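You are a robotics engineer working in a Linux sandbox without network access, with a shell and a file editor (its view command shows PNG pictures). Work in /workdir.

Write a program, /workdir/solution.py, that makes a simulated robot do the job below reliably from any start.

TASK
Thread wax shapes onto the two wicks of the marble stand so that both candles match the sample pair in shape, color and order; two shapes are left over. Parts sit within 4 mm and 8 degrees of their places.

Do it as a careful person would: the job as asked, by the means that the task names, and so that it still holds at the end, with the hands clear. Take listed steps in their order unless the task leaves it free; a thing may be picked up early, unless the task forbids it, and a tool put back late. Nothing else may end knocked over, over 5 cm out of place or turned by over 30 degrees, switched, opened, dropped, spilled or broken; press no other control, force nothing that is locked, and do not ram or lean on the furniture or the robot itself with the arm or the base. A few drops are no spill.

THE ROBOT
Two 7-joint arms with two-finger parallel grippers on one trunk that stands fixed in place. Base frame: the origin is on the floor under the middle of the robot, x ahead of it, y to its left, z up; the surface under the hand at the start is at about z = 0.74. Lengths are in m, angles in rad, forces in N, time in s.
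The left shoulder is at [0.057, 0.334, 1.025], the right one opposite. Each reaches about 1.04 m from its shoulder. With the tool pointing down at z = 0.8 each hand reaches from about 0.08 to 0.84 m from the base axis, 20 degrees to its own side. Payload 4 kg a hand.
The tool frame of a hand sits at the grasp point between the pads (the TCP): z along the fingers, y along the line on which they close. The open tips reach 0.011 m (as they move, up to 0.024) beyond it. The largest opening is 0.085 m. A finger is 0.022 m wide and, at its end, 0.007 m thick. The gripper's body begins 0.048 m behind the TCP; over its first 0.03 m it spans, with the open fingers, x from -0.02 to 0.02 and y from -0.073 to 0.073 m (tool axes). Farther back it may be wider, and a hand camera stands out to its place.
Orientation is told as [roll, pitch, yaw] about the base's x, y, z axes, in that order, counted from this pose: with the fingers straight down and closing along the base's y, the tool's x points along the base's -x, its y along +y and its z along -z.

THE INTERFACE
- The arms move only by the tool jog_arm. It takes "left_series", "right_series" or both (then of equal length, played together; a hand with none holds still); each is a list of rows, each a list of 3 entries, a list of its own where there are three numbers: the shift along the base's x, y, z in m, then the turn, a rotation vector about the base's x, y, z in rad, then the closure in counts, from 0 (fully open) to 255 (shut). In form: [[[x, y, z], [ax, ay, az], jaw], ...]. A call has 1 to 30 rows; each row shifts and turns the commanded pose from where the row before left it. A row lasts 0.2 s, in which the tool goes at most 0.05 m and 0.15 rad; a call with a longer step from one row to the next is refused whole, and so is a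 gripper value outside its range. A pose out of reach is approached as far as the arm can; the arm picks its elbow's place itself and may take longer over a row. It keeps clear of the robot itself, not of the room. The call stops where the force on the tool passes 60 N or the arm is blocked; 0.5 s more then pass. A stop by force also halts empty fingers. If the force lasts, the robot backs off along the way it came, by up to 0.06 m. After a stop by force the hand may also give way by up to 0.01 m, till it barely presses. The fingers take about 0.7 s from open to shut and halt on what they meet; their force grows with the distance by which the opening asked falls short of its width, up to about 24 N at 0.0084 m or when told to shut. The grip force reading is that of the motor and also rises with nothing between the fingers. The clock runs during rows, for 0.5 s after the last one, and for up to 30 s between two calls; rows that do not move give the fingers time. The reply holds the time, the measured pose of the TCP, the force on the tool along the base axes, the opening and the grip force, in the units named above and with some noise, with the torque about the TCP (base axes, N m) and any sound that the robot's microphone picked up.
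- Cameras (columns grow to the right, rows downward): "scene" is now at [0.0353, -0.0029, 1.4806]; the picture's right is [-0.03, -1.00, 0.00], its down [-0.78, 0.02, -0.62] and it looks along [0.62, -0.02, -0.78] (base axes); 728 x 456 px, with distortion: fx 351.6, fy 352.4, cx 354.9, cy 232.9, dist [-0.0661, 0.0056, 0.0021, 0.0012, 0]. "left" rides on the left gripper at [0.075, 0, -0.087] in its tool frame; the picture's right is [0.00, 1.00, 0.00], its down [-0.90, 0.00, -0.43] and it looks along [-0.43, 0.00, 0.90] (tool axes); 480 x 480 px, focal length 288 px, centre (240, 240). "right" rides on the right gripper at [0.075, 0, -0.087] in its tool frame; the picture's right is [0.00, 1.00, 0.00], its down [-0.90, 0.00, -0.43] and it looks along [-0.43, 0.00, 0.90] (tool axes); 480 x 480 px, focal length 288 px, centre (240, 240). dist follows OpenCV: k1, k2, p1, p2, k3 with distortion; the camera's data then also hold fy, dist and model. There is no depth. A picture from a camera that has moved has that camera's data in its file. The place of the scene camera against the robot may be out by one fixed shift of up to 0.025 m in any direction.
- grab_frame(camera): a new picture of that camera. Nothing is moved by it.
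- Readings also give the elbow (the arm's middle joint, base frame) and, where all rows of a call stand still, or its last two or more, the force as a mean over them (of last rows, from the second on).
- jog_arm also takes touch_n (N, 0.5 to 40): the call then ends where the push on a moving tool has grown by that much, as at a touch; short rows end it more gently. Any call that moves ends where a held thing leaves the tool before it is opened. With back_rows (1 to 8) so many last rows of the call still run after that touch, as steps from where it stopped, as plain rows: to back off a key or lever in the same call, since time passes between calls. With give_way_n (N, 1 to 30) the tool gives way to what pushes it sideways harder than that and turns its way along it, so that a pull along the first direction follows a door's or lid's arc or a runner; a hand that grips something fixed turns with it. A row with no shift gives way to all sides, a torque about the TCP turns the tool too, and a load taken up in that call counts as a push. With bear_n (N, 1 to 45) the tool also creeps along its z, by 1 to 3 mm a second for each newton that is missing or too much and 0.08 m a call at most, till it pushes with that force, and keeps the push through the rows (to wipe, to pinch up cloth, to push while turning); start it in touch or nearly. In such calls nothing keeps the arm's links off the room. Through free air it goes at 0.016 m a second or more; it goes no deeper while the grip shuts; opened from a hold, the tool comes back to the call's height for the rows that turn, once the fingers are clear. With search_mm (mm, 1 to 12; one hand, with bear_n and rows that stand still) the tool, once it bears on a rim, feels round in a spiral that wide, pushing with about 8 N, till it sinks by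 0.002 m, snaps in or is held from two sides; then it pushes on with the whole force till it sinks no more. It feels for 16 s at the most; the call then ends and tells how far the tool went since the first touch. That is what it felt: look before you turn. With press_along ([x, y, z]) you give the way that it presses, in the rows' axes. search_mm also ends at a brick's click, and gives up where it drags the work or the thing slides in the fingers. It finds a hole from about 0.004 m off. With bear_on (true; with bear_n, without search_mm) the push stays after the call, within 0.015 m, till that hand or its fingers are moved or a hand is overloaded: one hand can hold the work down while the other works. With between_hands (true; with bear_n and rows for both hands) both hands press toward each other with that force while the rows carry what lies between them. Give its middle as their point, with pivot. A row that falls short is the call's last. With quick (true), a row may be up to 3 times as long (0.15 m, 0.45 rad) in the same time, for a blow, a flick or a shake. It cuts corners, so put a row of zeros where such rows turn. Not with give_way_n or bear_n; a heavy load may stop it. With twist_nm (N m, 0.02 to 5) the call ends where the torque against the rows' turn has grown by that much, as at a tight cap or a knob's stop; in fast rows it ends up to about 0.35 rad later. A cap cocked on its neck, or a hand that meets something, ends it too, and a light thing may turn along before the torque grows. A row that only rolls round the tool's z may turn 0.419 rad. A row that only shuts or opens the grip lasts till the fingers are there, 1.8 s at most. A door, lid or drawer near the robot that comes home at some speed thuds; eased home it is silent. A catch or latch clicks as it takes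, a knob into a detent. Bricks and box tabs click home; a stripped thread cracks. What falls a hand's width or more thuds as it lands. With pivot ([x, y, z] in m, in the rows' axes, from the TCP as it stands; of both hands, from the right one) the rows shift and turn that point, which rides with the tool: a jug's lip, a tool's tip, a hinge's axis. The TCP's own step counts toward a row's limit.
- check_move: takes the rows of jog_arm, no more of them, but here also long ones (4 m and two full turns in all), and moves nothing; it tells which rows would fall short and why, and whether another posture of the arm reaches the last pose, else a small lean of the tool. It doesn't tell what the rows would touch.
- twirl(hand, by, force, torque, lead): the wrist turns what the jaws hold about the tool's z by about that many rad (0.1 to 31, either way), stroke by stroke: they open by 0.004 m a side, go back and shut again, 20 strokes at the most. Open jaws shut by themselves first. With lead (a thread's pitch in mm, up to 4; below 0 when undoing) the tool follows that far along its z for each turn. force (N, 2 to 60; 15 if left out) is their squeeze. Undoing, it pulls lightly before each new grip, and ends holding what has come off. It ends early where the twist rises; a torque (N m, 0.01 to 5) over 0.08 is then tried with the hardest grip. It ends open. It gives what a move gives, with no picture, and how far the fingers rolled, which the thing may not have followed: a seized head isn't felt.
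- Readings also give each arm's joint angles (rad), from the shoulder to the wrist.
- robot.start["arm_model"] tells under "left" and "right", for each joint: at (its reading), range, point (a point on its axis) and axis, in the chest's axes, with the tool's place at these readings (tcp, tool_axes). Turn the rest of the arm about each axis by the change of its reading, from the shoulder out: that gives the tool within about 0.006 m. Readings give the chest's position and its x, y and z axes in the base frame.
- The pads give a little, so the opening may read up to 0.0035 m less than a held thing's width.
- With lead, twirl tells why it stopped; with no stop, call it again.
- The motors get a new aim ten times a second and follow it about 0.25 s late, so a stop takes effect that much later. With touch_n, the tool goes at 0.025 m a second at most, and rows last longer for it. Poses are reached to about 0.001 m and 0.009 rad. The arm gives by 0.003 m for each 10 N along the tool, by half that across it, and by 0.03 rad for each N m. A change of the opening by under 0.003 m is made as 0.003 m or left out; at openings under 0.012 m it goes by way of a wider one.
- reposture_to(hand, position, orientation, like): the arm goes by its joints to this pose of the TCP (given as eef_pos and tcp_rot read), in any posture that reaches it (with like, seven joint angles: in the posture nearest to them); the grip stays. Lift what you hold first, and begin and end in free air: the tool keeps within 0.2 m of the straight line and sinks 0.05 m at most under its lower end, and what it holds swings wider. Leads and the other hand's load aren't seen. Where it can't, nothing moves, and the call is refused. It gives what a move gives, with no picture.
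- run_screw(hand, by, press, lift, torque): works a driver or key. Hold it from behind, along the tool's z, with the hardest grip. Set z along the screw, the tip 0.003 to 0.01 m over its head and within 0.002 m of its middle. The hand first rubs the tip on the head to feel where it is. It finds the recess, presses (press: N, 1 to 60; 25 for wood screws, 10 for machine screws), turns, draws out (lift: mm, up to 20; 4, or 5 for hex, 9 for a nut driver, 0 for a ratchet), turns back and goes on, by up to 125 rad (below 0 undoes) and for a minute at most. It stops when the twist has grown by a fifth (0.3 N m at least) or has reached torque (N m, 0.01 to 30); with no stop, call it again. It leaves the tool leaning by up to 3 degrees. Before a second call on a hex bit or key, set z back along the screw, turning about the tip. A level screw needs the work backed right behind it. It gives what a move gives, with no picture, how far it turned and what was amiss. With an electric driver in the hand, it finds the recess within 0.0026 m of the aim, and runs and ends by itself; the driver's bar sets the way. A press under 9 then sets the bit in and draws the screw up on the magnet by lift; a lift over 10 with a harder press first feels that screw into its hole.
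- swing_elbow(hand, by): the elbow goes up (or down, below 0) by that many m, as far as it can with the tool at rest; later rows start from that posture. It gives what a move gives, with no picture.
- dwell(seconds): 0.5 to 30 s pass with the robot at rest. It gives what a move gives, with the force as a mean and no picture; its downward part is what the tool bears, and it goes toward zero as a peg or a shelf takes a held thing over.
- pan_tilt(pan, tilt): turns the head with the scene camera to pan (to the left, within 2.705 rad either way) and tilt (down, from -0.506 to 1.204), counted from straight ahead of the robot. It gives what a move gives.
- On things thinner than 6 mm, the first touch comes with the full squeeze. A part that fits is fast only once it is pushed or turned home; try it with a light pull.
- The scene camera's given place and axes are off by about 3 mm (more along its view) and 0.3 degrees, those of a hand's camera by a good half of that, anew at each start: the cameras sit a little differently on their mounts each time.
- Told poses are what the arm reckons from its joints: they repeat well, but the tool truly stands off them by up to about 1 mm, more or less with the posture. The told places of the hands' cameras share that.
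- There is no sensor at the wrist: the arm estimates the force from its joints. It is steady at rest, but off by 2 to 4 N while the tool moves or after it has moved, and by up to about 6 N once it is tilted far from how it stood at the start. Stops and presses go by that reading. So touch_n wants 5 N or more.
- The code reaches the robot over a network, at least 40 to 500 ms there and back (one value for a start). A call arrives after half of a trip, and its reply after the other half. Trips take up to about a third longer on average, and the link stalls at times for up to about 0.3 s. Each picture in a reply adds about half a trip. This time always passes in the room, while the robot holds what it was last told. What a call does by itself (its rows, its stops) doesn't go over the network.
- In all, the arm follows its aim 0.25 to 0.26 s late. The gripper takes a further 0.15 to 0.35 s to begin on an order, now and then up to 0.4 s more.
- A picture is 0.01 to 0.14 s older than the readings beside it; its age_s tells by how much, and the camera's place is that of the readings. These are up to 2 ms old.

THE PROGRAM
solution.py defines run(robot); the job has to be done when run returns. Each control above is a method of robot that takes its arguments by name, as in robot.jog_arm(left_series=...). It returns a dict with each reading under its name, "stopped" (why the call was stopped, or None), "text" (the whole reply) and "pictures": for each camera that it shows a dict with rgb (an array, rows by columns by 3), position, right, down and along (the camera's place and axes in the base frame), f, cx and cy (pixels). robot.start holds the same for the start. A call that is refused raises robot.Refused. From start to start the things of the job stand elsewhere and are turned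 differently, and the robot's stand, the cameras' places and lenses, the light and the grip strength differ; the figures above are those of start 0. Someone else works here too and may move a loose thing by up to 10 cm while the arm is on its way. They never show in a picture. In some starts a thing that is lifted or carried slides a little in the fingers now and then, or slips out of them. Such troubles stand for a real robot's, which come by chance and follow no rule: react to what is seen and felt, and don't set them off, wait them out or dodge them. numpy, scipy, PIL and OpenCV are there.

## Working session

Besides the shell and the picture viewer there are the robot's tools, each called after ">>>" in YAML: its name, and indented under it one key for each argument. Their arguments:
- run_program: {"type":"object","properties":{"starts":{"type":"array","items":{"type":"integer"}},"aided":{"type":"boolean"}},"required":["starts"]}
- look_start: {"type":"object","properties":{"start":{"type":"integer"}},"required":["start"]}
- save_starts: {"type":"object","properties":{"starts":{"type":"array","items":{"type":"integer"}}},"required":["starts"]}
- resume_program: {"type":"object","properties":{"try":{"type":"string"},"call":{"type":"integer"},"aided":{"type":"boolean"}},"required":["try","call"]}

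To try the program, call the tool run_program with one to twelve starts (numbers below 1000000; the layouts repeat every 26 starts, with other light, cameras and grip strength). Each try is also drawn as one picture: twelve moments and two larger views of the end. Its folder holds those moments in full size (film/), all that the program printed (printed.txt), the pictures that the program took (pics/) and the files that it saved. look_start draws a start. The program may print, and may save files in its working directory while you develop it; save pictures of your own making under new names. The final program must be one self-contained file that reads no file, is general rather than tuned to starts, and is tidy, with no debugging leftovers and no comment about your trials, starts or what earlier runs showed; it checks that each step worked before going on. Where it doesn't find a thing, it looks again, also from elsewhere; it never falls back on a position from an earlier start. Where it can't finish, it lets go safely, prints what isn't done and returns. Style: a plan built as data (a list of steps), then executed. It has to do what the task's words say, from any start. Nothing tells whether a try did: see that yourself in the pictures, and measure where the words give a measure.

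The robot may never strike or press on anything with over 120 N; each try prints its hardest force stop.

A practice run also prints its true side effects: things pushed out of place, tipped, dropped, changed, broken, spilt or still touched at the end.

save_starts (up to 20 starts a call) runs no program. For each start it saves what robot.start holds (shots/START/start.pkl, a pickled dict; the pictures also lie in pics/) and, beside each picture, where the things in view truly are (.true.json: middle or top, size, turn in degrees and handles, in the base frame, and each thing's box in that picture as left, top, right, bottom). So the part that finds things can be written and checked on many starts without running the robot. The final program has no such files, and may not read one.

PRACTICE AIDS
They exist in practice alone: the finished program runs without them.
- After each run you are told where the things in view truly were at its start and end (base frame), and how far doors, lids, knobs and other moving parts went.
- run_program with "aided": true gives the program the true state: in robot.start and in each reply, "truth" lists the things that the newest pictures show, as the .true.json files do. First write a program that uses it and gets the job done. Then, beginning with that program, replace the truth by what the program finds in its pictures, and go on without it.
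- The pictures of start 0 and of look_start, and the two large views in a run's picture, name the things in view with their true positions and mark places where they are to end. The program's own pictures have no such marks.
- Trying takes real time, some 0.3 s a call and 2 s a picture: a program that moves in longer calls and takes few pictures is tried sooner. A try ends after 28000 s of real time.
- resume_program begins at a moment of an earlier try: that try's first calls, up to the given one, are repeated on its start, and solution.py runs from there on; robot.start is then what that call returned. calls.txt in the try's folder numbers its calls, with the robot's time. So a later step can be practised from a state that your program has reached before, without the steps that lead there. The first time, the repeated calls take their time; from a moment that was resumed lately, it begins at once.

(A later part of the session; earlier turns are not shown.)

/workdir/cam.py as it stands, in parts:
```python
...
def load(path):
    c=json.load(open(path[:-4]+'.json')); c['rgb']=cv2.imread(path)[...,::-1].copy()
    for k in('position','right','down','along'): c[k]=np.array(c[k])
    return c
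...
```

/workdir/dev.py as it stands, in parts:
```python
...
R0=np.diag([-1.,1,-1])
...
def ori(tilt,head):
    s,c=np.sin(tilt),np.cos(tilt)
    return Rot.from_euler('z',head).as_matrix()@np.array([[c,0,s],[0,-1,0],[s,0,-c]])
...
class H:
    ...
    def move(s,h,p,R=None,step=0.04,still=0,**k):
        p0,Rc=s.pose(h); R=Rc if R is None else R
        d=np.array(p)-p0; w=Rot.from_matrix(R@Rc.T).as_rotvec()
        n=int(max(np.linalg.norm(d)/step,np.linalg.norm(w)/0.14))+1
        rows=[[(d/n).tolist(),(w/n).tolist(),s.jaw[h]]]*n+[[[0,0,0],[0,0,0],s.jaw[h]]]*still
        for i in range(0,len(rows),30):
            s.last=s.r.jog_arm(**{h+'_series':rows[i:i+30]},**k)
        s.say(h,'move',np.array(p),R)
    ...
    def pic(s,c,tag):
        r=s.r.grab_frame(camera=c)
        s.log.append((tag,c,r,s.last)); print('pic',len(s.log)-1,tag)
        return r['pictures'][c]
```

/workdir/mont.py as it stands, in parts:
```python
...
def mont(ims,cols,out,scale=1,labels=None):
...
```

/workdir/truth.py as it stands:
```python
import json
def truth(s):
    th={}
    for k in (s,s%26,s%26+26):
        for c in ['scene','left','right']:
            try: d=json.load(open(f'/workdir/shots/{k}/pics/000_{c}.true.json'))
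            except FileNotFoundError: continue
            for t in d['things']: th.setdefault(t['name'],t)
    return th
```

View /workdir/v/a.png

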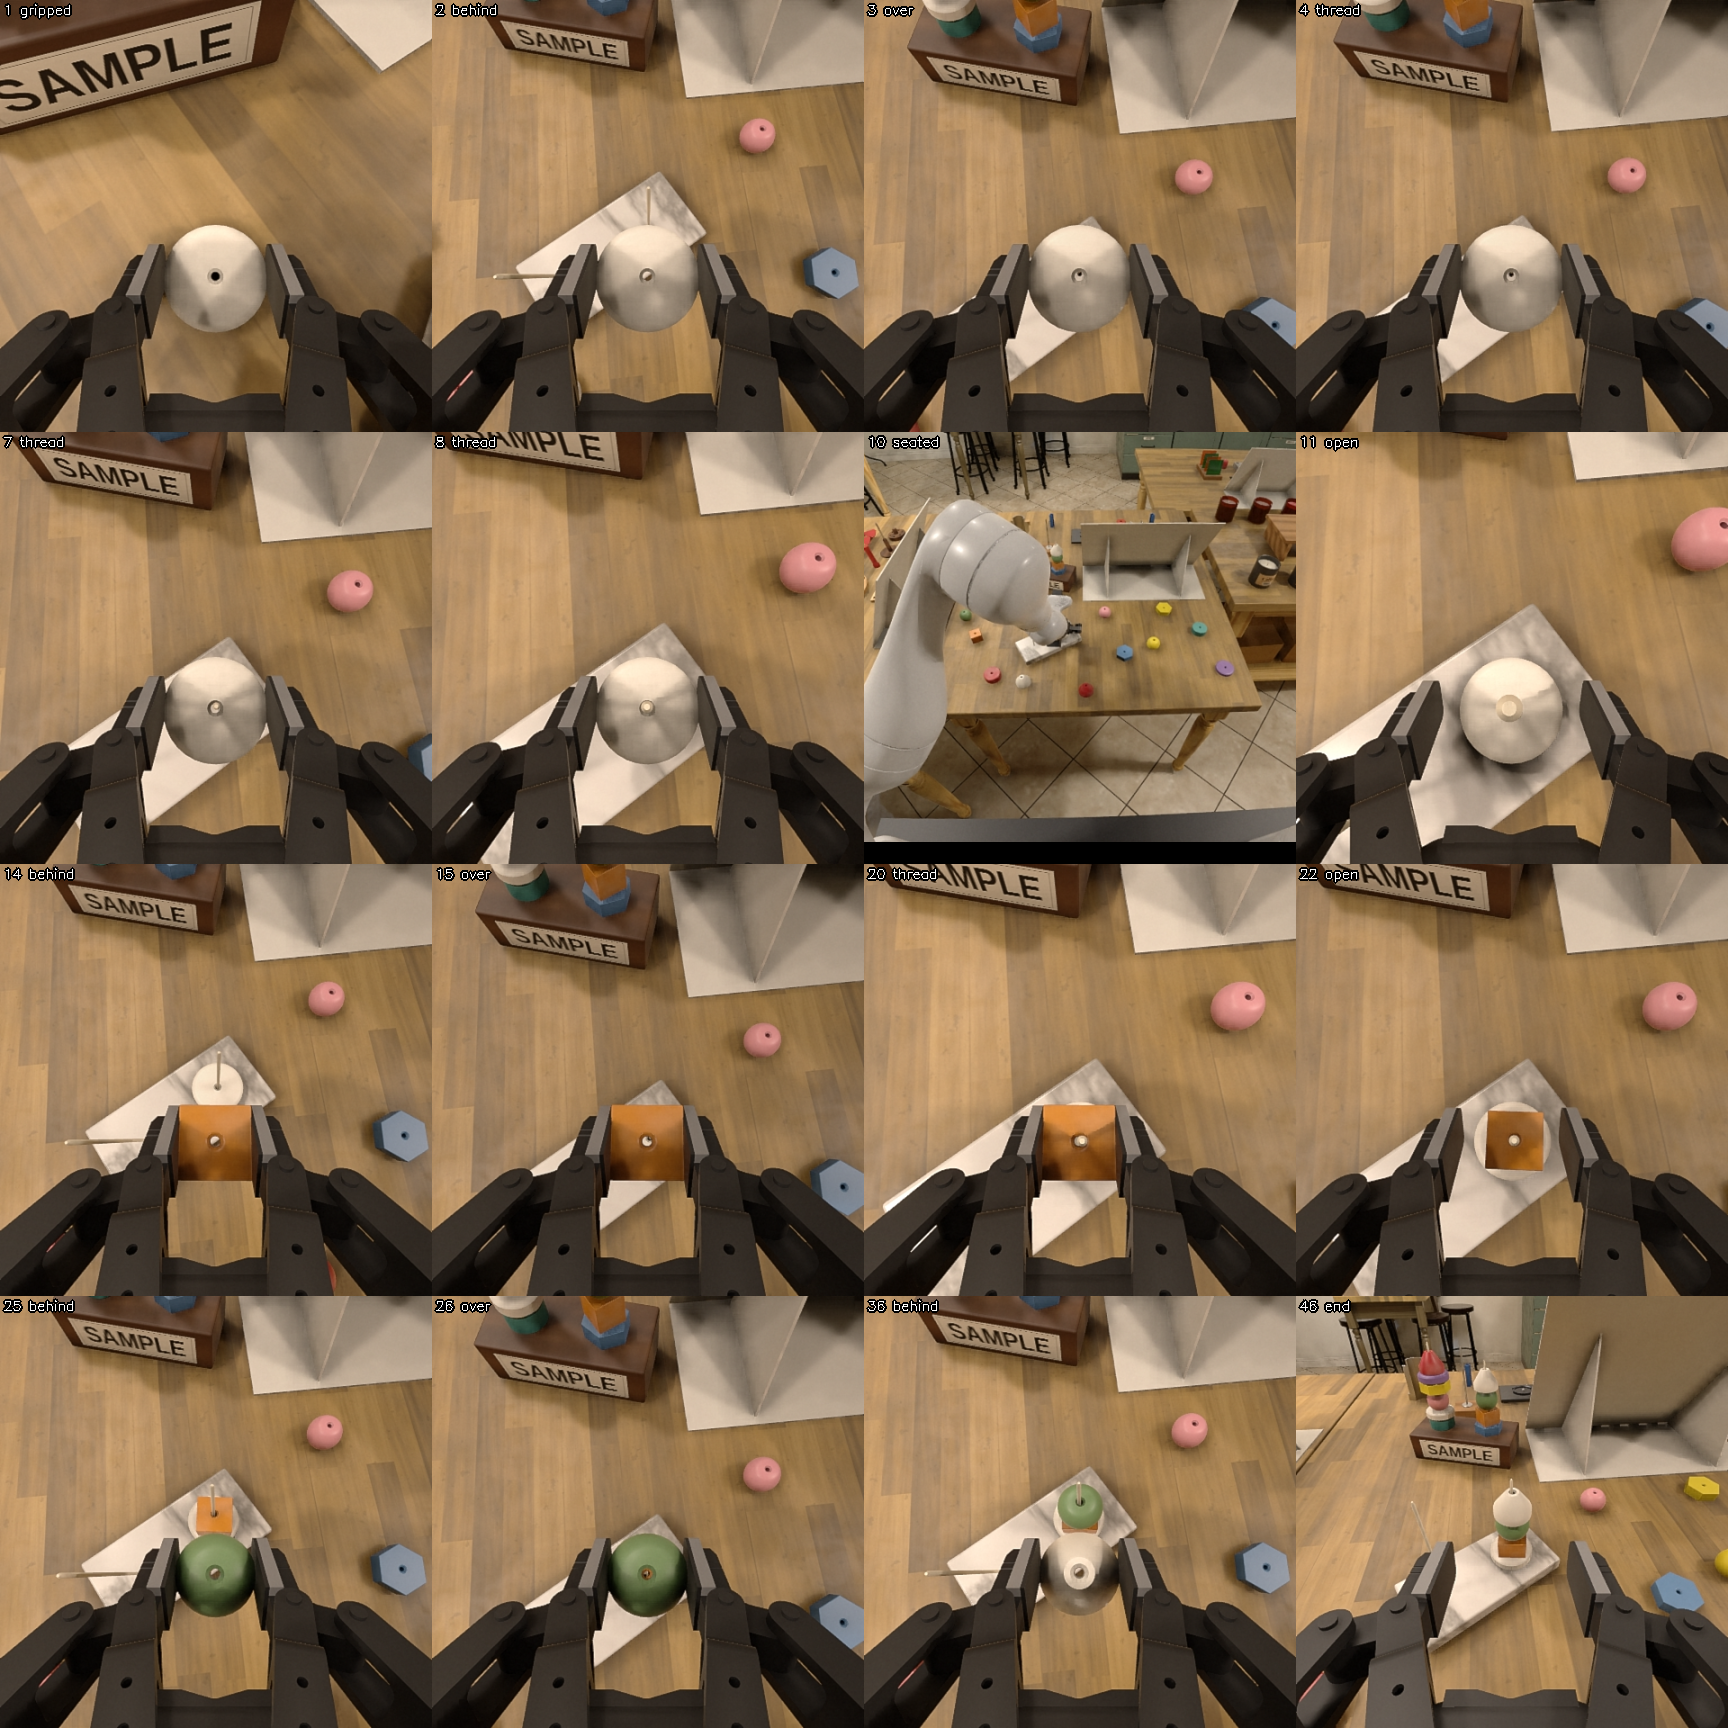

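```bash
cd /workdir; cat > solution.py <<'E'
import sys; sys.path.insert(0,'/workdir')
from dev import *
def run(robot):
    T={t['name']:t for t in robot.start['truth']}
    h=H(robot)
    h.say=lambda *a,**k:None
    th=np.radians(38)
    for L,s in (('left',1),('right',-1)):
        h.move(L,[0.45,0.35*s,1.07],Rot.from_euler('z',1.5*s).as_matrix()@R0)
        print(L,h.last[L+'_joint angles'],h.last['stopped'])
        h.move(L,[0.45,0.45*s,1.07],Rot.from_euler('z',2.8*s).as_matrix()@R0)
        h.move(L,[0.50,0.5*s,1.05],ori(th,0))
        print(L,h.last[L+'_joint angles'],h.last['stopped'],h.last[L+'_eef_pos'],h.last[L+'_elbow'])
    h.pic('scene','survey')
    for t in h.log[-1][2]['truth']: T[t['name']]=t
    for L,s in (('left',1),('right',-1)):
        for p in ([0.55,0.28*s,0.96],[0.68,0.25*s,0.96],[0.58,0.05*s,0.96]):
            h.move(L,p,ori(th,-0.3*s)); h.pic(L,'hover')
        if L=='left':
            c=np.array(T['sample candle pair']['centre']) if 'sample candle pair' in T else np.array([0.88,0.2,0])
            for head in (-0.3,0.3):
                f=np.array([np.cos(head),np.sin(head),0])
                h.move(L,[*(c-0.19*f)[:2],0.96],ori(np.radians(68),head)); h.pic(L,'sample')
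                print(L,h.last[L+'_joint angles'],h.last['stopped'],h.last[L+'_eef_pos'],h.last[L+'_elbow'])
        h.move(L,[0.50,0.5*s,1.05],ori(th,0))
    pickle.dump(h.log,open('log.pkl','wb'))
E
```

```text
(no output)
```

>>> run_program:
  starts: [1,2,5,6,7,11,13,14,17,20,21,22]
  aided: true

```text
start 1: the program ran to its end; ended at 37 s after 25 calls; force stops 0; side effects: none; picture: runs/007_start1/film.png
truly, at the start (base frame, m): marble candle stand middle [0.659, -0.048, 0.819], turned -45.0 degrees; teal wax drum middle [0.603, 0.128, 0.75], turned 74.0 degrees; white wax disc middle [0.752, 0.244, 0.747], turned 147.0 degrees; pink wax ball middle [0.751, -0.357, 0.756], turned -159.0 degrees; yellow wax hexagon middle [0.469, -0.351, 0.748], turned -32.0 degrees; purple wax disc middle [0.609, -0.269, 0.747], turned -135.0 degrees; red wax cone middle [0.493, -0.204, 0.755], turned -124.0 degrees; blue wax hexagon middle [0.61, 0.207, 0.748], turned 62.0 degrees; orange wax cube middle [0.81, 0.349, 0.753], turned -144.0 degrees; green wax ball middle [0.572, 0.353, 0.756], turned 32.0 degrees; white wax cone middle [0.468, 0.154, 0.755], turned 115.0 degrees; yellow wax ball middle [0.616, -0.188, 0.756], turned -64.0 degrees; red wax drum middle [0.521, 0.273, 0.75], turned -29.0 degrees
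truly, at the end (base frame, m): marble candle stand middle [0.659, -0.048, 0.819], turned -45.0 degrees; teal wax drum middle [0.603, 0.128, 0.75], turned 74.0 degrees; white wax disc middle [0.752, 0.244, 0.747], turned 147.0 degrees; pink wax ball middle [0.751, -0.357, 0.756], turned -159.0 degrees; yellow wax hexagon middle [0.469, -0.351, 0.748], turned -32.0 degrees; purple wax disc middle [0.609, -0.269, 0.747], turned -135.0 degrees; red wax cone middle [0.493, -0.204, 0.755], turned -124.0 degrees; blue wax hexagon middle [0.61, 0.207, 0.748], turned 62.0 degrees; orange wax cube middle [0.81, 0.349, 0.753], turned -144.0 degrees; green wax ball middle [0.572, 0.353, 0.756], turned 32.0 degrees; white wax cone middle [0.468, 0.154, 0.755], turned 115.0 degrees; red wax drum middle [0.521, 0.273, 0.75], turned -29.0 degrees; carousel leaflet middle [0.84, 0.571, 0.873], turned 180.0 degrees; fall candle middle [0.857, -0.59, 0.824], turned -85.0 degrees; yellow wax ball middle [0.616, -0.188, 0.756], turned -64.0 degrees
left [-0.278, 0.211, -0.274, 1.553, 0.052, 1.386, 1.639] None
left [-0.555, 0.059, 0.044, 2.009, -0.654, 0.606, 1.051] None [0.4997, 0.4994, 1.05] [0.0791, 0.3481, 1.4449]
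right [-0.442, 0.23, -0.489, 1.545, 0.106, 1.393, 1.583] None
right [-0.74, 0.065, -0.15, 2.007, -0.632, 0.592, 1.042] None [0.4998, -0.5003, 1.05] [0.0761, -0.352, 1.4451]
pic 0 survey
pic 1 hover
pic 2 hover
pic 3 hover
pic 4 sample
left [-0.298, 0.654, -0.36, 2.117, 0.3, -0.735, 0.096] None [0.6972, 0.2563, 0.9605] [0.3019, 0.4101, 1.36]
pic 5 sample
left [0.525, 0.744, -0.166, 1.822, -1.211, -1.0, 0.641] None [0.6996, 0.1433, 0.959] [0.3091, 0.192, 1.3348]
pic 6 hover
pic 7 hover
pic 8 hover

start 2: the program ran to its end; ended at 40 s after 25 calls; force stops 0; side effects: none; picture: runs/007_start2/film.png
truly, at the start (base frame, m): marble candle stand middle [0.582, 0.031, 0.819], turned -1.0 degrees; teal wax drum middle [0.75, -0.042, 0.75], turned -103.0 degrees; white wax disc middle [0.648, 0.168, 0.747], turned 93.0 degrees; pink wax ball middle [0.626, -0.336, 0.756], turned -117.0 degrees; yellow wax hexagon middle [0.526, -0.213, 0.748], turned -153.0 degrees; purple wax disc middle [0.494, -0.118, 0.747], turned 29.0 degrees; red wax cone middle [0.746, -0.2, 0.755], turned -49.0 degrees; blue wax hexagon middle [0.553, 0.35, 0.748], turned -3.0 degrees; orange wax cube middle [0.725, 0.252, 0.753], turned 97.0 degrees; green wax ball middle [0.779, 0.184, 0.756], turned -7.0 degrees; white wax cone middle [0.495, 0.165, 0.755], turned -36.0 degrees; yellow wax ball middle [0.616, -0.188, 0.756], turned -64.0 degrees; red wax drum middle [0.521, 0.273, 0.75], turned -29.0 degrees
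truly, at the end (base frame, m): marble candle stand middle [0.582, 0.031, 0.819], turned -1.0 degrees; teal wax drum middle [0.75, -0.042, 0.75], turned -103.0 degrees; white wax disc middle [0.648, 0.168, 0.747], turned 93.0 degrees; pink wax ball middle [0.626, -0.336, 0.756], turned -117.0 degrees; yellow wax hexagon middle [0.526, -0.213, 0.748], turned -153.0 degrees; purple wax disc middle [0.494, -0.118, 0.747], turned 29.0 degrees; red wax cone middle [0.746, -0.2, 0.755], turned -49.0 degrees; blue wax hexagon middle [0.553, 0.35, 0.748], turned -3.0 degrees; orange wax cube middle [0.725, 0.252, 0.753], turned 97.0 degrees; green wax ball middle [0.779, 0.184, 0.756], turned -7.0 degrees; white wax cone middle [0.495, 0.165, 0.755], turned -36.0 degrees; red wax drum middle [0.521, 0.273, 0.75], turned -29.0 degrees; carousel leaflet middle [0.84, 0.571, 0.873], turned 180.0 degrees; fall candle middle [0.857, -0.59, 0.824], turned -85.0 degrees; yellow wax ball middle [0.616, -0.188, 0.756], turned -64.0 degrees
left [-0.771, 0.335, -0.986, 1.534, 0.278, 1.428, 1.405] None
left [-1.281, 0.108, -0.742, 1.988, -0.504, 0.557, 0.929] None [0.5003, 0.4999, 1.0502] [0.0652, 0.3708, 1.4441]
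right [-0.379, 0.22, -0.403, 1.552, 0.082, 1.386, 1.613] None
right [-0.668, 0.063, -0.07, 2.007, -0.651, 0.599, 1.059] None [0.5, -0.5011, 1.0507] [0.0771, -0.351, 1.4449]
pic 0 survey
pic 1 hover
pic 2 hover
pic 3 hover
pic 4 sample
left [-0.033, 0.621, 0.002, 2.131, 0.429, -0.822, -0.176] None [0.6976, 0.2564, 0.9599] [0.304, 0.3441, 1.367]
pic 5 sample
left [0.897, 0.756, 0.393, 1.838, -1.295, -0.679, 0.499] None [0.6989, 0.1431, 0.9599] [0.2449, 0.1072, 1.3289]
pic 6 hover
pic 7 hover
pic 8 hover

start 5: the program ran to its end; ended at 41 s after 25 calls; force stops 0; side effects: none; picture: runs/007_start5/film.png
truly, at the start (base frame, m): marble candle stand middle [0.552, 0.031, 0.819], turned 77.0 degrees; teal wax drum middle [0.7, -0.17, 0.75], turned -147.0 degrees; white wax disc middle [0.753, -0.07, 0.747], turned -40.0 degrees; pink wax ball middle [0.66, 0.022, 0.756], turned -92.0 degrees; yellow wax hexagon middle [0.647, -0.28, 0.748], turned -58.0 degrees; purple wax disc middle [0.43, -0.068, 0.747], turned -55.0 degrees; red wax cone middle [0.565, -0.347, 0.755], turned 127.0 degrees; blue wax hexagon middle [0.637, 0.179, 0.748], turned -8.0 degrees; orange wax cube middle [0.618, 0.375, 0.753], turned 157.0 degrees; green wax ball middle [0.439, 0.266, 0.756], turned 66.0 degrees; white wax cone middle [0.507, 0.192, 0.755], turned -24.0 degrees; red wax drum middle [0.521, 0.273, 0.75], turned -29.0 degrees; yellow wax ball middle [0.616, -0.188, 0.756], turned -64.0 degrees; sample candle pair middle [0.817, 0.204, 0.834], turned -103.0 degrees
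truly, at the end (base frame, m): marble candle stand middle [0.552, 0.031, 0.819], turned 77.0 degrees; teal wax drum middle [0.7, -0.17, 0.75], turned -147.0 degrees; white wax disc middle [0.753, -0.07, 0.747], turned -40.0 degrees; pink wax ball middle [0.66, 0.022, 0.756], turned -92.0 degrees; yellow wax hexagon middle [0.647, -0.28, 0.748], turned -58.0 degrees; purple wax disc middle [0.43, -0.068, 0.747], turned -55.0 degrees; red wax cone middle [0.565, -0.347, 0.755], turned 127.0 degrees; blue wax hexagon middle [0.637, 0.179, 0.748], turned -8.0 degrees; orange wax cube middle [0.618, 0.375, 0.753], turned 157.0 degrees; green wax ball middle [0.439, 0.266, 0.756], turned 66.0 degrees; white wax cone middle [0.507, 0.192, 0.755], turned -24.0 degrees; red wax drum middle [0.521, 0.273, 0.75], turned -29.0 degrees; carousel leaflet middle [0.84, 0.571, 0.873], turned 180.0 degrees; fall candle middle [0.857, -0.59, 0.824], turned -85.0 degrees; yellow wax ball middle [0.616, -0.188, 0.756], turned -64.0 degrees
left [-0.312, 0.209, -0.321, 1.559, 0.066, 1.381, 1.628] None
left [-0.606, 0.063, 0.002, 2.009, -0.672, 0.611, 1.082] None [0.4999, 0.5, 1.0502] [0.0791, 0.3499, 1.4449]
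right [-0.66, 0.279, -0.801, 1.543, 0.206, 1.405, 1.485] None
right [-1.045, 0.079, -0.475, 2.002, -0.588, 0.569, 0.997] None [0.4993, -0.5009, 1.0505] [0.0699, -0.3589, 1.4441]
pic 0 survey
pic 1 hover
pic 2 hover
pic 3 hover
pic 4 sample
left [-0.171, 0.572, -0.152, 2.325, 0.363, -0.923, -0.019] None [0.6354, 0.2593, 0.9602] [0.283, 0.3741, 1.3789]
pic 5 sample
left [0.677, 0.668, -0.063, 2.0, -1.255, -1.019, 0.506] None [0.6357, 0.1488, 0.9596] [0.2659, 0.1709, 1.3551]
pic 6 hover
pic 7 hover
pic 8 hover

start 6: the program ran to its end; ended at 43 s after 25 calls; force stops 0; side effects: none; picture: runs/007_start6/film.png
truly, at the start (base frame, m): marble candle stand middle [0.708, 0.106, 0.819], turned 129.0 degrees; teal wax drum middle [0.617, -0.22, 0.75], turned 45.0 degrees; white wax disc middle [0.483, 0.192, 0.747], turned 46.0 degrees; pink wax ball middle [0.756, -0.235, 0.756], turned -95.0 degrees; yellow wax hexagon middle [0.536, -0.026, 0.748], turned -105.0 degrees; purple wax disc middle [0.614, -0.338, 0.747], turned -13.0 degrees; red wax cone middle [0.487, -0.166, 0.755], turned -30.0 degrees; blue wax hexagon middle [0.612, 0.316, 0.748], turned -96.0 degrees; orange wax cube middle [0.54, 0.076, 0.753], turned 156.0 degrees; green wax ball middle [0.784, 0.401, 0.756], turned 176.0 degrees; white wax cone middle [0.682, 0.441, 0.755], turned 87.0 degrees; red wax drum middle [0.521, 0.323, 0.75], turned -29.0 degrees; yellow wax ball middle [0.616, -0.138, 0.756], turned -64.0 degrees
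truly, at the end (base frame, m): marble candle stand middle [0.708, 0.106, 0.819], turned 129.0 degrees; teal wax drum middle [0.617, -0.22, 0.75], turned 45.0 degrees; white wax disc middle [0.483, 0.192, 0.747], turned 46.0 degrees; pink wax ball middle [0.756, -0.235, 0.756], turned -95.0 degrees; yellow wax hexagon middle [0.536, -0.026, 0.748], turned -105.0 degrees; purple wax disc middle [0.614, -0.338, 0.747], turned -13.0 degrees; red wax cone middle [0.487, -0.166, 0.755], turned -30.0 degrees; blue wax hexagon middle [0.612, 0.316, 0.748], turned -96.0 degrees; orange wax cube middle [0.54, 0.076, 0.753], turned 156.0 degrees; green wax ball middle [0.784, 0.401, 0.756], turned 176.0 degrees; white wax cone middle [0.682, 0.441, 0.755], turned 87.0 degrees; red wax drum middle [0.521, 0.323, 0.75], turned -29.0 degrees; fall candle middle [0.857, -0.54, 0.824], turned -85.0 degrees; carousel leaflet middle [0.84, 0.621, 0.873], turned 180.0 degrees
left [-0.192, 0.197, -0.168, 1.562, 0.028, 1.381, 1.662] None
left [-0.466, 0.056, 0.138, 2.011, -0.654, 0.609, 1.056] None [0.4994, 0.5001, 1.0508] [0.08, 0.3459, 1.4449]
right [-0.089, 0.199, -0.038, 1.555, 0.005, 1.389, 1.691] None
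right [-0.36, 0.052, 0.255, 2.019, -0.688, 0.614, 1.094] None [0.4989, -0.4992, 1.0506] [0.0801, -0.3439, 1.4452]
pic 0 survey
pic 1 hover
pic 2 hover
pic 3 hover
pic 4 sample
left [-0.325, 0.668, -0.408, 2.117, 0.257, -0.73, 0.154] None [0.6978, 0.2554, 0.9589] [0.3031, 0.418, 1.357]
pic 5 sample
left [0.494, 0.75, -0.215, 1.824, -1.204, -1.033, 0.644] None [0.6985, 0.1439, 0.959] [0.3139, 0.1988, 1.3341]
pic 6 hover
pic 7 hover
pic 8 hover

start 7: the program ran to its end; ended at 43 s after 25 calls; force stops 0; side effects: none; picture: runs/007_start7/film.png
truly, at the start (base frame, m): marble candle stand middle [0.683, -0.043, 0.819], turned -24.0 degrees; teal wax drum middle [0.516, -0.103, 0.75], turned -41.0 degrees; white wax disc middle [0.616, 0.335, 0.747], turned -119.0 degrees; pink wax ball middle [0.709, -0.381, 0.756], turned 121.0 degrees; yellow wax hexagon middle [0.564, -0.382, 0.748], turned -88.0 degrees; purple wax disc middle [0.462, -0.211, 0.747], turned 162.0 degrees; red wax cone middle [0.553, 0.125, 0.755], turned 174.0 degrees; blue wax hexagon middle [0.628, 0.219, 0.748], turned -167.0 degrees; orange wax cube middle [0.879, 0.292, 0.753], turned 137.0 degrees; green wax ball middle [0.505, -0.008, 0.756], turned -23.0 degrees; white wax cone middle [0.612, 0.08, 0.755], turned 97.0 degrees; red wax drum middle [0.521, 0.273, 0.75], turned -29.0 degrees; yellow wax ball middle [0.616, -0.188, 0.756], turned -64.0 degrees
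truly, at the end (base frame, m): marble candle stand middle [0.683, -0.043, 0.819], turned -24.0 degrees; teal wax drum middle [0.516, -0.103, 0.75], turned -41.0 degrees; white wax disc middle [0.616, 0.335, 0.747], turned -119.0 degrees; pink wax ball middle [0.709, -0.381, 0.756], turned 121.0 degrees; yellow wax hexagon middle [0.564, -0.382, 0.748], turned -88.0 degrees; purple wax disc middle [0.462, -0.211, 0.747], turned 162.0 degrees; red wax cone middle [0.553, 0.125, 0.755], turned 174.0 degrees; blue wax hexagon middle [0.628, 0.219, 0.748], turned -167.0 degrees; orange wax cube middle [0.879, 0.292, 0.753], turned 137.0 degrees; green wax ball middle [0.505, -0.008, 0.756], turned -23.0 degrees; white wax cone middle [0.612, 0.08, 0.755], turned 97.0 degrees; red wax drum middle [0.521, 0.273, 0.75], turned -29.0 degrees; carousel leaflet middle [0.84, 0.571, 0.873], turned 180.0 degrees; fall candle middle [0.857, -0.59, 0.824], turned -85.0 degrees; yellow wax ball middle [0.616, -0.188, 0.756], turned -64.0 degrees
left [-0.696, 0.293, -0.852, 1.541, 0.22, 1.407, 1.468] None
left [-1.098, 0.087, -0.534, 1.991, -0.559, 0.578, 0.969] None [0.4994, 0.4998, 1.0502] [0.0701, 0.3622, 1.4441]
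right [-0.155, 0.197, -0.124, 1.56, 0.026, 1.382, 1.665] None
right [-0.438, 0.059, 0.178, 2.012, -0.682, 0.614, 1.093] None [0.5001, -0.5006, 1.05] [0.081, -0.3459, 1.445]
pic 0 survey
pic 1 hover
pic 2 hover
pic 3 hover
pic 4 sample
left [-0.066, 0.621, -0.054, 2.122, 0.401, -0.798, -0.138] None [0.6996, 0.2545, 0.9599] [0.3041, 0.3521, 1.367]
pic 5 sample
left [0.822, 0.738, 0.284, 1.847, -1.265, -0.742, 0.517] None [0.6976, 0.1464, 0.9593] [0.257, 0.1249, 1.335]
pic 6 hover
pic 7 hover
pic 8 hover

start 11: the program ran to its end; ended at 41 s after 25 calls; force stops 0; side effects: none; picture: runs/007_start11/film.png
truly, at the start (base frame, m): marble candle stand middle [0.579, -0.23, 0.819], turned -91.0 degrees; teal wax drum middle [0.694, -0.41, 0.75], turned -9.0 degrees; white wax disc middle [0.7, -0.136, 0.747], turned -171.0 degrees; pink wax ball middle [0.72, -0.065, 0.756], turned -110.0 degrees; yellow wax hexagon middle [0.492, -0.248, 0.748], turned 175.0 degrees; purple wax disc middle [0.779, -0.369, 0.747], turned 147.0 degrees; red wax cone middle [0.545, -0.04, 0.755], turned 7.0 degrees; blue wax hexagon middle [0.678, 0.013, 0.748], turned 157.0 degrees; orange wax cube middle [0.569, 0.13, 0.753], turned 82.0 degrees; green wax ball middle [0.648, 0.099, 0.756], turned 138.0 degrees; white wax cone middle [0.752, 0.337, 0.755], turned -145.0 degrees; red wax drum middle [0.571, 0.223, 0.75], turned -29.0 degrees; yellow wax ball middle [0.666, -0.238, 0.756], turned -64.0 degrees
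truly, at the end (base frame, m): marble candle stand middle [0.579, -0.23, 0.819], turned -91.0 degrees; teal wax drum middle [0.694, -0.41, 0.75], turned -9.0 degrees; white wax disc middle [0.7, -0.136, 0.747], turned -171.0 degrees; pink wax ball middle [0.72, -0.065, 0.756], turned -110.0 degrees; yellow wax hexagon middle [0.492, -0.248, 0.748], turned 175.0 degrees; purple wax disc middle [0.779, -0.369, 0.747], turned 147.0 degrees; red wax cone middle [0.545, -0.04, 0.755], turned 7.0 degrees; blue wax hexagon middle [0.678, 0.013, 0.748], turned 157.0 degrees; orange wax cube middle [0.569, 0.13, 0.753], turned 82.0 degrees; green wax ball middle [0.648, 0.099, 0.756], turned 138.0 degrees; white wax cone middle [0.752, 0.337, 0.755], turned -145.0 degrees; red wax drum middle [0.571, 0.223, 0.75], turned -29.0 degrees; yellow wax ball middle [0.666, -0.238, 0.756], turned -64.0 degrees
left [-0.456, 0.232, -0.513, 1.55, 0.115, 1.393, 1.573] None
left [-0.761, 0.068, -0.171, 2.005, -0.637, 0.592, 1.045] None [0.5004, 0.5, 1.0495] [0.0761, 0.353, 1.445]
right [-0.724, 0.304, -0.904, 1.541, 0.239, 1.41, 1.442] None
right [-1.131, 0.091, -0.576, 1.99, -0.545, 0.572, 0.963] None [0.5004, -0.4997, 1.0504] [0.0689, -0.364, 1.4441]
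pic 0 survey
pic 1 hover
pic 2 hover
pic 3 hover
pic 4 sample
left [-0.169, 0.634, -0.182, 2.124, 0.374, -0.784, -0.044] None [0.698, 0.256, 0.9602] [0.3039, 0.3771, 1.3638]
pic 5 sample
left [0.693, 0.733, 0.084, 1.833, -1.253, -0.867, 0.574] None [0.6988, 0.1456, 0.9595] [0.2801, 0.154, 1.3369]
pic 6 hover
pic 7 hover
pic 8 hover

start 13: the program ran to its end; ended at 37 s after 25 calls; force stops 0; side effects: none; picture: runs/007_start13/film.png
truly, at the start (base frame, m): marble candle stand middle [0.73, -0.148, 0.819], turned 84.0 degrees; teal wax drum middle [0.626, -0.277, 0.75], turned -117.0 degrees; white wax disc middle [0.593, -0.052, 0.747], turned -123.0 degrees; pink wax ball middle [0.432, -0.165, 0.756], turned 143.0 degrees; yellow wax hexagon middle [0.547, 0.088, 0.748], turned 11.0 degrees; purple wax disc middle [0.501, -0.243, 0.747], turned 47.0 degrees; red wax cone middle [0.579, -0.363, 0.755], turned 159.0 degrees; blue wax hexagon middle [0.672, 0.176, 0.748], turned -122.0 degrees; orange wax cube middle [0.726, -0.005, 0.753], turned -27.0 degrees; green wax ball middle [0.778, 0.097, 0.756], turned -66.0 degrees; white wax cone middle [0.579, 0.352, 0.755], turned -121.0 degrees; yellow wax ball middle [0.616, -0.188, 0.756], turned -64.0 degrees; red wax drum middle [0.521, 0.273, 0.75], turned -29.0 degrees
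truly, at the end (base frame, m): marble candle stand middle [0.73, -0.148, 0.819], turned 84.0 degrees; teal wax drum middle [0.626, -0.277, 0.75], turned -117.0 degrees; white wax disc middle [0.593, -0.052, 0.747], turned -123.0 degrees; pink wax ball middle [0.432, -0.165, 0.756], turned 143.0 degrees; yellow wax hexagon middle [0.547, 0.088, 0.748], turned 11.0 degrees; purple wax disc middle [0.501, -0.243, 0.747], turned 47.0 degrees; red wax cone middle [0.579, -0.363, 0.755], turned 159.0 degrees; blue wax hexagon middle [0.672, 0.176, 0.748], turned -122.0 degrees; orange wax cube middle [0.726, -0.005, 0.753], turned -27.0 degrees; green wax ball middle [0.778, 0.097, 0.756], turned -66.0 degrees; white wax cone middle [0.579, 0.352, 0.755], turned -121.0 degrees; red wax drum middle [0.521, 0.273, 0.75], turned -29.0 degrees; carousel leaflet middle [0.84, 0.571, 0.873], turned 180.0 degrees; fall candle middle [0.857, -0.59, 0.824], turned -85.0 degrees; yellow wax ball middle [0.616, -0.188, 0.756], turned -64.0 degrees
left [-0.218, 0.206, -0.204, 1.553, 0.044, 1.388, 1.646] None
left [-0.499, 0.058, 0.106, 2.012, -0.667, 0.606, 1.07] None [0.4995, 0.4997, 1.0501] [0.0789, 0.3469, 1.445]
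right [-0.681, 0.291, -0.834, 1.538, 0.215, 1.41, 1.475] None
right [-1.087, 0.087, -0.518, 1.997, -0.576, 0.576, 0.988] None [0.4987, -0.5001, 1.0492] [0.0701, -0.362, 1.444]
pic 0 survey
pic 1 hover
pic 2 hover
pic 3 hover
pic 4 sample
left [-0.3, 0.665, -0.367, 2.121, 0.291, -0.756, 0.108] None [0.6984, 0.2563, 0.9607] [0.3041, 0.412, 1.357]
pic 5 sample
left [0.517, 0.745, -0.182, 1.82, -1.218, -1.012, 0.644] None [0.6986, 0.144, 0.9592] [0.3098, 0.194, 1.3349]
pic 6 hover
pic 7 hover
pic 8 hover

start 14: the program ran to its end; ended at 50 s after 25 calls; force stops 0; side effects: none; picture: runs/007_start14/film.png
truly, at the start (base frame, m): marble candle stand middle [0.605, -0.06, 0.819], turned -112.0 degrees; teal wax drum middle [0.445, -0.013, 0.75], turned 34.0 degrees; white wax disc middle [0.664, 0.168, 0.747], turned -92.0 degrees; pink wax ball middle [0.499, -0.33, 0.756], turned -6.0 degrees; yellow wax hexagon middle [0.708, -0.388, 0.748], turned -45.0 degrees; purple wax disc middle [0.445, -0.258, 0.747], turned 71.0 degrees; red wax cone middle [0.536, -0.413, 0.755], turned 0.0 degrees; blue wax hexagon middle [0.734, -0.07, 0.748], turned -17.0 degrees; orange wax cube middle [0.629, 0.307, 0.753], turned -123.0 degrees; green wax ball middle [0.795, 0.015, 0.756], turned -35.0 degrees; white wax cone middle [0.448, 0.188, 0.755], turned -172.0 degrees; red wax drum middle [0.521, 0.223, 0.75], turned -29.0 degrees; yellow wax ball middle [0.616, -0.238, 0.756], turned -64.0 degrees; sample candle pair middle [0.842, 0.179, 0.834], turned -72.0 degrees
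truly, at the end (base frame, m): marble candle stand middle [0.605, -0.06, 0.819], turned -112.0 degrees; teal wax drum middle [0.445, -0.013, 0.75], turned 34.0 degrees; white wax disc middle [0.664, 0.168, 0.747], turned -92.0 degrees; pink wax ball middle [0.499, -0.33, 0.756], turned -6.0 degrees; yellow wax hexagon middle [0.708, -0.388, 0.748], turned -45.0 degrees; purple wax disc middle [0.445, -0.258, 0.747], turned 71.0 degrees; red wax cone middle [0.536, -0.413, 0.755], turned 0.0 degrees; blue wax hexagon middle [0.734, -0.07, 0.748], turned -17.0 degrees; orange wax cube middle [0.629, 0.307, 0.753], turned -123.0 degrees; green wax ball middle [0.795, 0.015, 0.756], turned -35.0 degrees; white wax cone middle [0.448, 0.188, 0.755], turned -172.0 degrees; red wax drum middle [0.521, 0.223, 0.75], turned -29.0 degrees; yellow wax ball middle [0.616, -0.238, 0.756], turned -64.0 degrees; carousel leaflet middle [0.84, 0.521, 0.873], turned 180.0 degrees; fall candle middle [0.857, -0.64, 0.824], turned -85.0 degrees
left [-0.443, 0.232, -0.496, 1.546, 0.11, 1.395, 1.58] None
left [-0.744, 0.065, -0.154, 2.009, -0.639, 0.59, 1.042] None [0.4996, 0.4996, 1.0498] [0.0759, 0.352, 1.445]
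right [-0.801, 0.353, -1.047, 1.538, 0.309, 1.431, 1.375] None
right [-1.356, 0.119, -0.826, 1.99, -0.485, 0.546, 0.911] None [0.5001, -0.4994, 1.0495] [0.062, -0.3759, 1.443]
pic 0 survey
pic 1 hover
pic 2 hover
pic 3 hover
pic 4 sample
left [-0.019, 0.59, -0.061, 2.25, 0.307, -0.887, -0.065] None [0.6607, 0.2347, 0.9594] [0.293, 0.3403, 1.3751]
pic 5 sample
left [0.81, 0.705, 0.122, 1.888, -1.326, -0.888, 0.553] None [0.6603, 0.1222, 0.9604] [0.2519, 0.136, 1.3449]
pic 6 hover
pic 7 hover
pic 8 hover

start 17: the program ran to its end; ended at 40 s after 25 calls; force stops 0; side effects: none; picture: runs/007_start17/film.png
truly, at the start (base frame, m): marble candle stand middle [0.711, -0.044, 0.819], turned -72.0 degrees; teal wax drum middle [0.511, -0.02, 0.75], turned -170.0 degrees; white wax disc middle [0.725, 0.267, 0.747], turned -98.0 degrees; pink wax ball middle [0.681, -0.325, 0.756], turned 110.0 degrees; yellow wax hexagon middle [0.835, 0.029, 0.748], turned -94.0 degrees; purple wax disc middle [0.554, -0.196, 0.747], turned 33.0 degrees; red wax cone middle [0.754, -0.379, 0.755], turned -168.0 degrees; blue wax hexagon middle [0.497, 0.191, 0.748], turned 7.0 degrees; orange wax cube middle [0.715, 0.168, 0.753], turned 83.0 degrees; green wax ball middle [0.568, 0.101, 0.756], turned -39.0 degrees; white wax cone middle [0.711, 0.102, 0.755], turned -14.0 degrees; red wax drum middle [0.571, 0.223, 0.75], turned -29.0 degrees; yellow wax ball middle [0.666, -0.238, 0.756], turned -64.0 degrees
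truly, at the end (base frame, m): marble candle stand middle [0.711, -0.044, 0.819], turned -72.0 degrees; teal wax drum middle [0.511, -0.02, 0.75], turned -170.0 degrees; white wax disc middle [0.725, 0.267, 0.747], turned -98.0 degrees; pink wax ball middle [0.681, -0.325, 0.756], turned 110.0 degrees; yellow wax hexagon middle [0.835, 0.029, 0.748], turned -94.0 degrees; purple wax disc middle [0.554, -0.196, 0.747], turned 33.0 degrees; red wax cone middle [0.754, -0.379, 0.755], turned -168.0 degrees; blue wax hexagon middle [0.497, 0.191, 0.748], turned 7.0 degrees; orange wax cube middle [0.715, 0.168, 0.753], turned 83.0 degrees; green wax ball middle [0.568, 0.101, 0.756], turned -39.0 degrees; white wax cone middle [0.711, 0.102, 0.755], turned -14.0 degrees; red wax drum middle [0.571, 0.223, 0.75], turned -29.0 degrees; yellow wax ball middle [0.666, -0.238, 0.756], turned -64.0 degrees
left [-0.407, 0.223, -0.445, 1.55, 0.098, 1.389, 1.592] None
left [-0.698, 0.063, -0.108, 2.007, -0.635, 0.59, 1.038] None [0.5002, 0.5001, 1.0503] [0.0761, 0.3511, 1.4451]
right [-0.351, 0.215, -0.374, 1.553, 0.077, 1.384, 1.607] None
right [-0.642, 0.065, -0.045, 2.005, -0.649, 0.602, 1.054] None [0.5006, -0.4998, 1.05] [0.0779, -0.3502, 1.445]
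pic 0 survey
pic 1 hover
pic 2 hover
pic 3 hover
pic 4 sample
left [-0.22, 0.641, -0.253, 2.119, 0.34, -0.759, 0.012] None [0.6987, 0.2563, 0.96] [0.3028, 0.39, 1.3629]
pic 5 sample
left [0.639, 0.731, 0.005, 1.829, -1.239, -0.904, 0.592] None [0.699, 0.1438, 0.9596] [0.289, 0.167, 1.338]
pic 6 hover
pic 7 hover
pic 8 hover

start 20: the program ran to its end; ended at 46 s after 25 calls; force stops 0; side effects: none; picture: runs/007_start20/film.png
truly, at the start (base frame, m): marble candle stand middle [0.739, -0.099, 0.819], turned 25.0 degrees; teal wax drum middle [0.767, -0.253, 0.75], turned 154.0 degrees; white wax disc middle [0.711, 0.032, 0.747], turned -152.0 degrees; pink wax ball middle [0.719, -0.458, 0.756], turned 154.0 degrees; yellow wax hexagon middle [0.583, -0.209, 0.748], turned -109.0 degrees; purple wax disc middle [0.561, -0.407, 0.747], turned -68.0 degrees; red wax cone middle [0.578, 0.025, 0.755], turned -16.0 degrees; blue wax hexagon middle [0.763, 0.239, 0.748], turned -60.0 degrees; orange wax cube middle [0.681, 0.206, 0.753], turned -9.0 degrees; green wax ball middle [0.742, 0.12, 0.756], turned 35.0 degrees; white wax cone middle [0.522, -0.07, 0.755], turned -18.0 degrees; red wax drum middle [0.571, 0.223, 0.75], turned -29.0 degrees; yellow wax ball middle [0.666, -0.238, 0.756], turned -64.0 degrees
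truly, at the end (base frame, m): marble candle stand middle [0.739, -0.099, 0.819], turned 25.0 degrees; teal wax drum middle [0.767, -0.253, 0.75], turned 154.0 degrees; white wax disc middle [0.711, 0.032, 0.747], turned -152.0 degrees; pink wax ball middle [0.719, -0.458, 0.756], turned 154.0 degrees; yellow wax hexagon middle [0.583, -0.209, 0.748], turned -109.0 degrees; purple wax disc middle [0.561, -0.407, 0.747], turned -68.0 degrees; red wax cone middle [0.578, 0.025, 0.755], turned -16.0 degrees; blue wax hexagon middle [0.763, 0.239, 0.748], turned -60.0 degrees; orange wax cube middle [0.681, 0.206, 0.753], turned -9.0 degrees; green wax ball middle [0.742, 0.12, 0.756], turned 35.0 degrees; white wax cone middle [0.522, -0.07, 0.755], turned -18.0 degrees; red wax drum middle [0.571, 0.223, 0.75], turned -29.0 degrees; yellow wax ball middle [0.666, -0.238, 0.756], turned -64.0 degrees
left [-0.171, 0.202, -0.143, 1.553, 0.028, 1.389, 1.665] None
left [-0.45, 0.059, 0.159, 2.011, -0.67, 0.613, 1.068] None [0.5001, 0.5001, 1.05] [0.081, 0.3459, 1.445]
right [-0.789, 0.346, -1.025, 1.536, 0.297, 1.431, 1.391] None
right [-1.333, 0.115, -0.789, 1.991, -0.515, 0.555, 0.942] None [0.4997, -0.5006, 1.0501] [0.063, -0.374, 1.443]
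pic 0 survey
pic 1 hover
pic 2 hover
pic 3 hover
pic 4 sample
left [-0.267, 0.663, -0.325, 2.124, 0.293, -0.773, 0.087] None [0.6989, 0.256, 0.9585] [0.3068, 0.4031, 1.3581]
pic 5 sample
left [0.531, 0.735, -0.157, 1.833, -1.213, -0.993, 0.632] None [0.6971, 0.1446, 0.9606] [0.3051, 0.192, 1.338]
pic 6 hover
pic 7 hover
pic 8 hover

start 21: the program ran to its end; ended at 34 s after 25 calls; force stops 0; side effects: none; picture: runs/007_start21/film.png
truly, at the start (base frame, m): marble candle stand middle [0.522, -0.034, 0.819], turned -52.0 degrees; teal wax drum middle [0.762, -0.137, 0.75], turned 102.0 degrees; white wax disc middle [0.513, 0.13, 0.747], turned 74.0 degrees; pink wax ball middle [0.754, -0.378, 0.756], turned -80.0 degrees; yellow wax hexagon middle [0.689, 0.028, 0.748], turned 9.0 degrees; purple wax disc middle [0.493, -0.236, 0.747], turned -18.0 degrees; red wax cone middle [0.719, -0.283, 0.755], turned 89.0 degrees; blue wax hexagon middle [0.736, 0.143, 0.748], turned -45.0 degrees; orange wax cube middle [0.712, 0.318, 0.753], turned -177.0 degrees; green wax ball middle [0.731, -0.038, 0.756], turned 93.0 degrees; white wax cone middle [0.61, -0.17, 0.755], turned 94.0 degrees; red wax drum middle [0.521, 0.223, 0.75], turned -29.0 degrees
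truly, at the end (base frame, m): marble candle stand middle [0.522, -0.034, 0.819], turned -52.0 degrees; teal wax drum middle [0.762, -0.137, 0.75], turned 102.0 degrees; white wax disc middle [0.513, 0.13, 0.747], turned 74.0 degrees; pink wax ball middle [0.754, -0.378, 0.756], turned -80.0 degrees; yellow wax hexagon middle [0.689, 0.028, 0.748], turned 9.0 degrees; purple wax disc middle [0.493, -0.236, 0.747], turned -18.0 degrees; red wax cone middle [0.719, -0.283, 0.755], turned 89.0 degrees; blue wax hexagon middle [0.736, 0.143, 0.748], turned -45.0 degrees; orange wax cube middle [0.712, 0.318, 0.753], turned -177.0 degrees; green wax ball middle [0.731, -0.038, 0.756], turned 93.0 degrees; white wax cone middle [0.61, -0.17, 0.755], turned 94.0 degrees; yellow wax ball middle [0.616, -0.238, 0.756], turned -64.0 degrees; red wax drum middle [0.521, 0.223, 0.75], turned -29.0 degrees; carousel leaflet middle [0.84, 0.521, 0.873], turned 180.0 degrees
left [-0.147, 0.201, -0.117, 1.555, 0.026, 1.389, 1.667] None
left [-0.426, 0.056, 0.183, 2.019, -0.675, 0.604, 1.084] None [0.4993, 0.5003, 1.0498] [0.0801, 0.3449, 1.4449]
right [0.672, 1.025, 2.196, 1.641, -0.894, 2.054, -3.065] None
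right [0.667, 1.023, 2.196, 1.646, -0.894, 2.051, -3.065] None [0.4247, -0.3898, 1.0696] [0.3539, -0.1181, 1.24]
pic 0 survey
pic 1 hover
pic 2 hover
pic 3 hover
pic 4 sample
left [-0.311, 0.67, -0.393, 2.122, 0.255, -0.752, 0.148] None [0.698, 0.2556, 0.9589] [0.3051, 0.4149, 1.356]
pic 5 sample
left [0.497, 0.747, -0.209, 1.824, -1.21, -1.033, 0.648] None [0.698, 0.1452, 0.9605] [0.3131, 0.1989, 1.335]
pic 6 hover
pic 7 hover
pic 8 hover

start 22: the program ran to its end; ended at 42 s after 25 calls; force stops 0; side effects: none; picture: runs/007_start22/film.png
truly, at the start (base frame, m): marble candle stand middle [0.639, 0.063, 0.819], turned 177.0 degrees; teal wax drum middle [0.759, -0.092, 0.75], turned 105.0 degrees; white wax disc middle [0.496, 0.122, 0.747], turned 154.0 degrees; pink wax ball middle [0.661, -0.363, 0.756], turned 20.0 degrees; yellow wax hexagon middle [0.742, -0.333, 0.748], turned -132.0 degrees; purple wax disc middle [0.475, -0.244, 0.747], turned 122.0 degrees; red wax cone middle [0.627, -0.042, 0.755], turned -42.0 degrees; blue wax hexagon middle [0.462, 0.007, 0.748], turned -178.0 degrees; orange wax cube middle [0.684, 0.177, 0.753], turned -41.0 degrees; green wax ball middle [0.695, -0.043, 0.756], turned 89.0 degrees; white wax cone middle [0.685, 0.287, 0.755], turned 51.0 degrees; red wax drum middle [0.521, 0.223, 0.75], turned -29.0 degrees; yellow wax ball middle [0.616, -0.238, 0.756], turned -64.0 degrees
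truly, at the end (base frame, m): marble candle stand middle [0.639, 0.063, 0.819], turned 177.0 degrees; teal wax drum middle [0.759, -0.092, 0.75], turned 105.0 degrees; white wax disc middle [0.496, 0.122, 0.747], turned 154.0 degrees; pink wax ball middle [0.661, -0.363, 0.756], turned 20.0 degrees; yellow wax hexagon middle [0.742, -0.333, 0.748], turned -132.0 degrees; purple wax disc middle [0.475, -0.244, 0.747], turned 122.0 degrees; red wax cone middle [0.627, -0.042, 0.755], turned -42.0 degrees; blue wax hexagon middle [0.462, 0.007, 0.748], turned -178.0 degrees; orange wax cube middle [0.684, 0.177, 0.753], turned -41.0 degrees; green wax ball middle [0.695, -0.043, 0.756], turned 89.0 degrees; white wax cone middle [0.685, 0.287, 0.755], turned 51.0 degrees; red wax drum middle [0.521, 0.223, 0.75], turned -29.0 degrees; yellow wax ball middle [0.616, -0.238, 0.756], turned -64.0 degrees; carousel leaflet middle [0.84, 0.521, 0.873], turned 180.0 degrees; fall candle middle [0.857, -0.64, 0.824], turned -85.0 degrees
left [-0.799, 0.339, -1.023, 1.543, 0.288, 1.421, 1.398] None
left [-1.321, 0.108, -0.785, 1.995, -0.501, 0.545, 0.925] None [0.4996, 0.4995, 1.0495] [0.063, 0.3719, 1.444]
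right [-0.365, 0.216, -0.384, 1.553, 0.077, 1.386, 1.609] None
right [-0.653, 0.066, -0.056, 2.005, -0.648, 0.6, 1.052] None [0.5006, -0.5007, 1.0498] [0.078, -0.351, 1.445]
pic 0 survey
pic 1 hover
pic 2 hover
pic 3 hover
pic 4 sample
left [-0.024, 0.62, 0.019, 2.128, 0.445, -0.822, -0.188] None [0.6985, 0.2566, 0.9604] [0.3041, 0.3409, 1.367]
pic 5 sample
left [0.901, 0.759, 0.401, 1.838, -1.293, -0.677, 0.49] None [0.6997, 0.144, 0.9587] [0.246, 0.105, 1.328]
pic 6 hover
pic 7 hover
pic 8 hover
```

```bash
cd /workdir; python -c "
import pickle,numpy as np
for s in range(40):
    st=pickle.load(open(f'shots/{s}/start.pkl','rb'))
    for h in('left','right'):
        q=np.array(st[h+'_joint angles'])
        if abs(q[6]-2.5)>0.5 or abs(q[2])>1.5 or max(np.abs(st[h+'_tcp_rot']))>0.05: print(s,h,q,st[h+'_eef_pos'],st[h+'_tcp_rot'])
P=np.array([[pickle.load(open(f'shots/{s}/start.pkl','rb'))[h+'_eef_pos'] for h in('left','right')] for s in range(40)]);print(P.min(0),P.max(0))
"
cat > data.py <<'E'
import pickle,glob,json,numpy as np
from truth import truth
def pictures():
    out=[]
    for s in range(40):
        st=pickle.load(open(f'/workdir/shots/{s}/start.pkl','rb'))
        for c in('scene','left','right'): out.append((s,'start',c,st['pictures'][c],{t['name']:t for t in json.load(open(f'/workdir/shots/{s}/pics/000_{c}.true.json'))['things']}))
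    for d in sorted(glob.glob('/workdir/runs/007_*')):
        s=int(d.split('start')[1])
        for tag,c,r,last in pickle.load(open(d+'/log.pkl','rb')):
            out.append((s,tag,c,r['pictures'][c],{t['name']:t for t in r['truth']}))
    return out
E
python -c "
from data import *;from mont import mont
D=pictures()
A=[d for d in D if d[1]=='survey']
mont([d[3]['rgb'][40:340,130:620,::-1] for d in A],4,'v/a.png',0.95,[d[0] for d in A])
A=[d for d in D if d[1]=='sample']
mont([d[3]['rgb'][0:360,60:420,::-1] for d in A[::2]],6,'v/b.png',0.8,[d[0] for d in A[::2]])
"
```

```text
15 left [ 0.524  0.433  0.96   1.504 -0.358  1.389 -2.686] [0.5016, 0.3761, 1.0363] [0.0, 0.0, 0.0]
21 right [-0.728  0.094  0.056  1.676 -0.005  1.372 -2.36 ] [0.3089, -0.5731, 1.0717] [0.002, 0.002, -0.002]
32 left [ 0.438  0.581  0.867  1.365 -0.442  1.395 -2.717] [0.5604, 0.3582, 1.0063] [-0.002, 0.0, 0.0]
36 left [ 0.494  0.466  0.819  1.463 -0.344  1.36  -2.798] [0.5252, 0.3421, 1.0217] [0.0, -0.002, 0.0]
[[ 0.41    0.1324  0.9896]
 [ 0.3089 -0.5731  0.9837]] [[ 0.5604  0.3761  1.0924]
 [ 0.5432 -0.0699  1.0936]]
```

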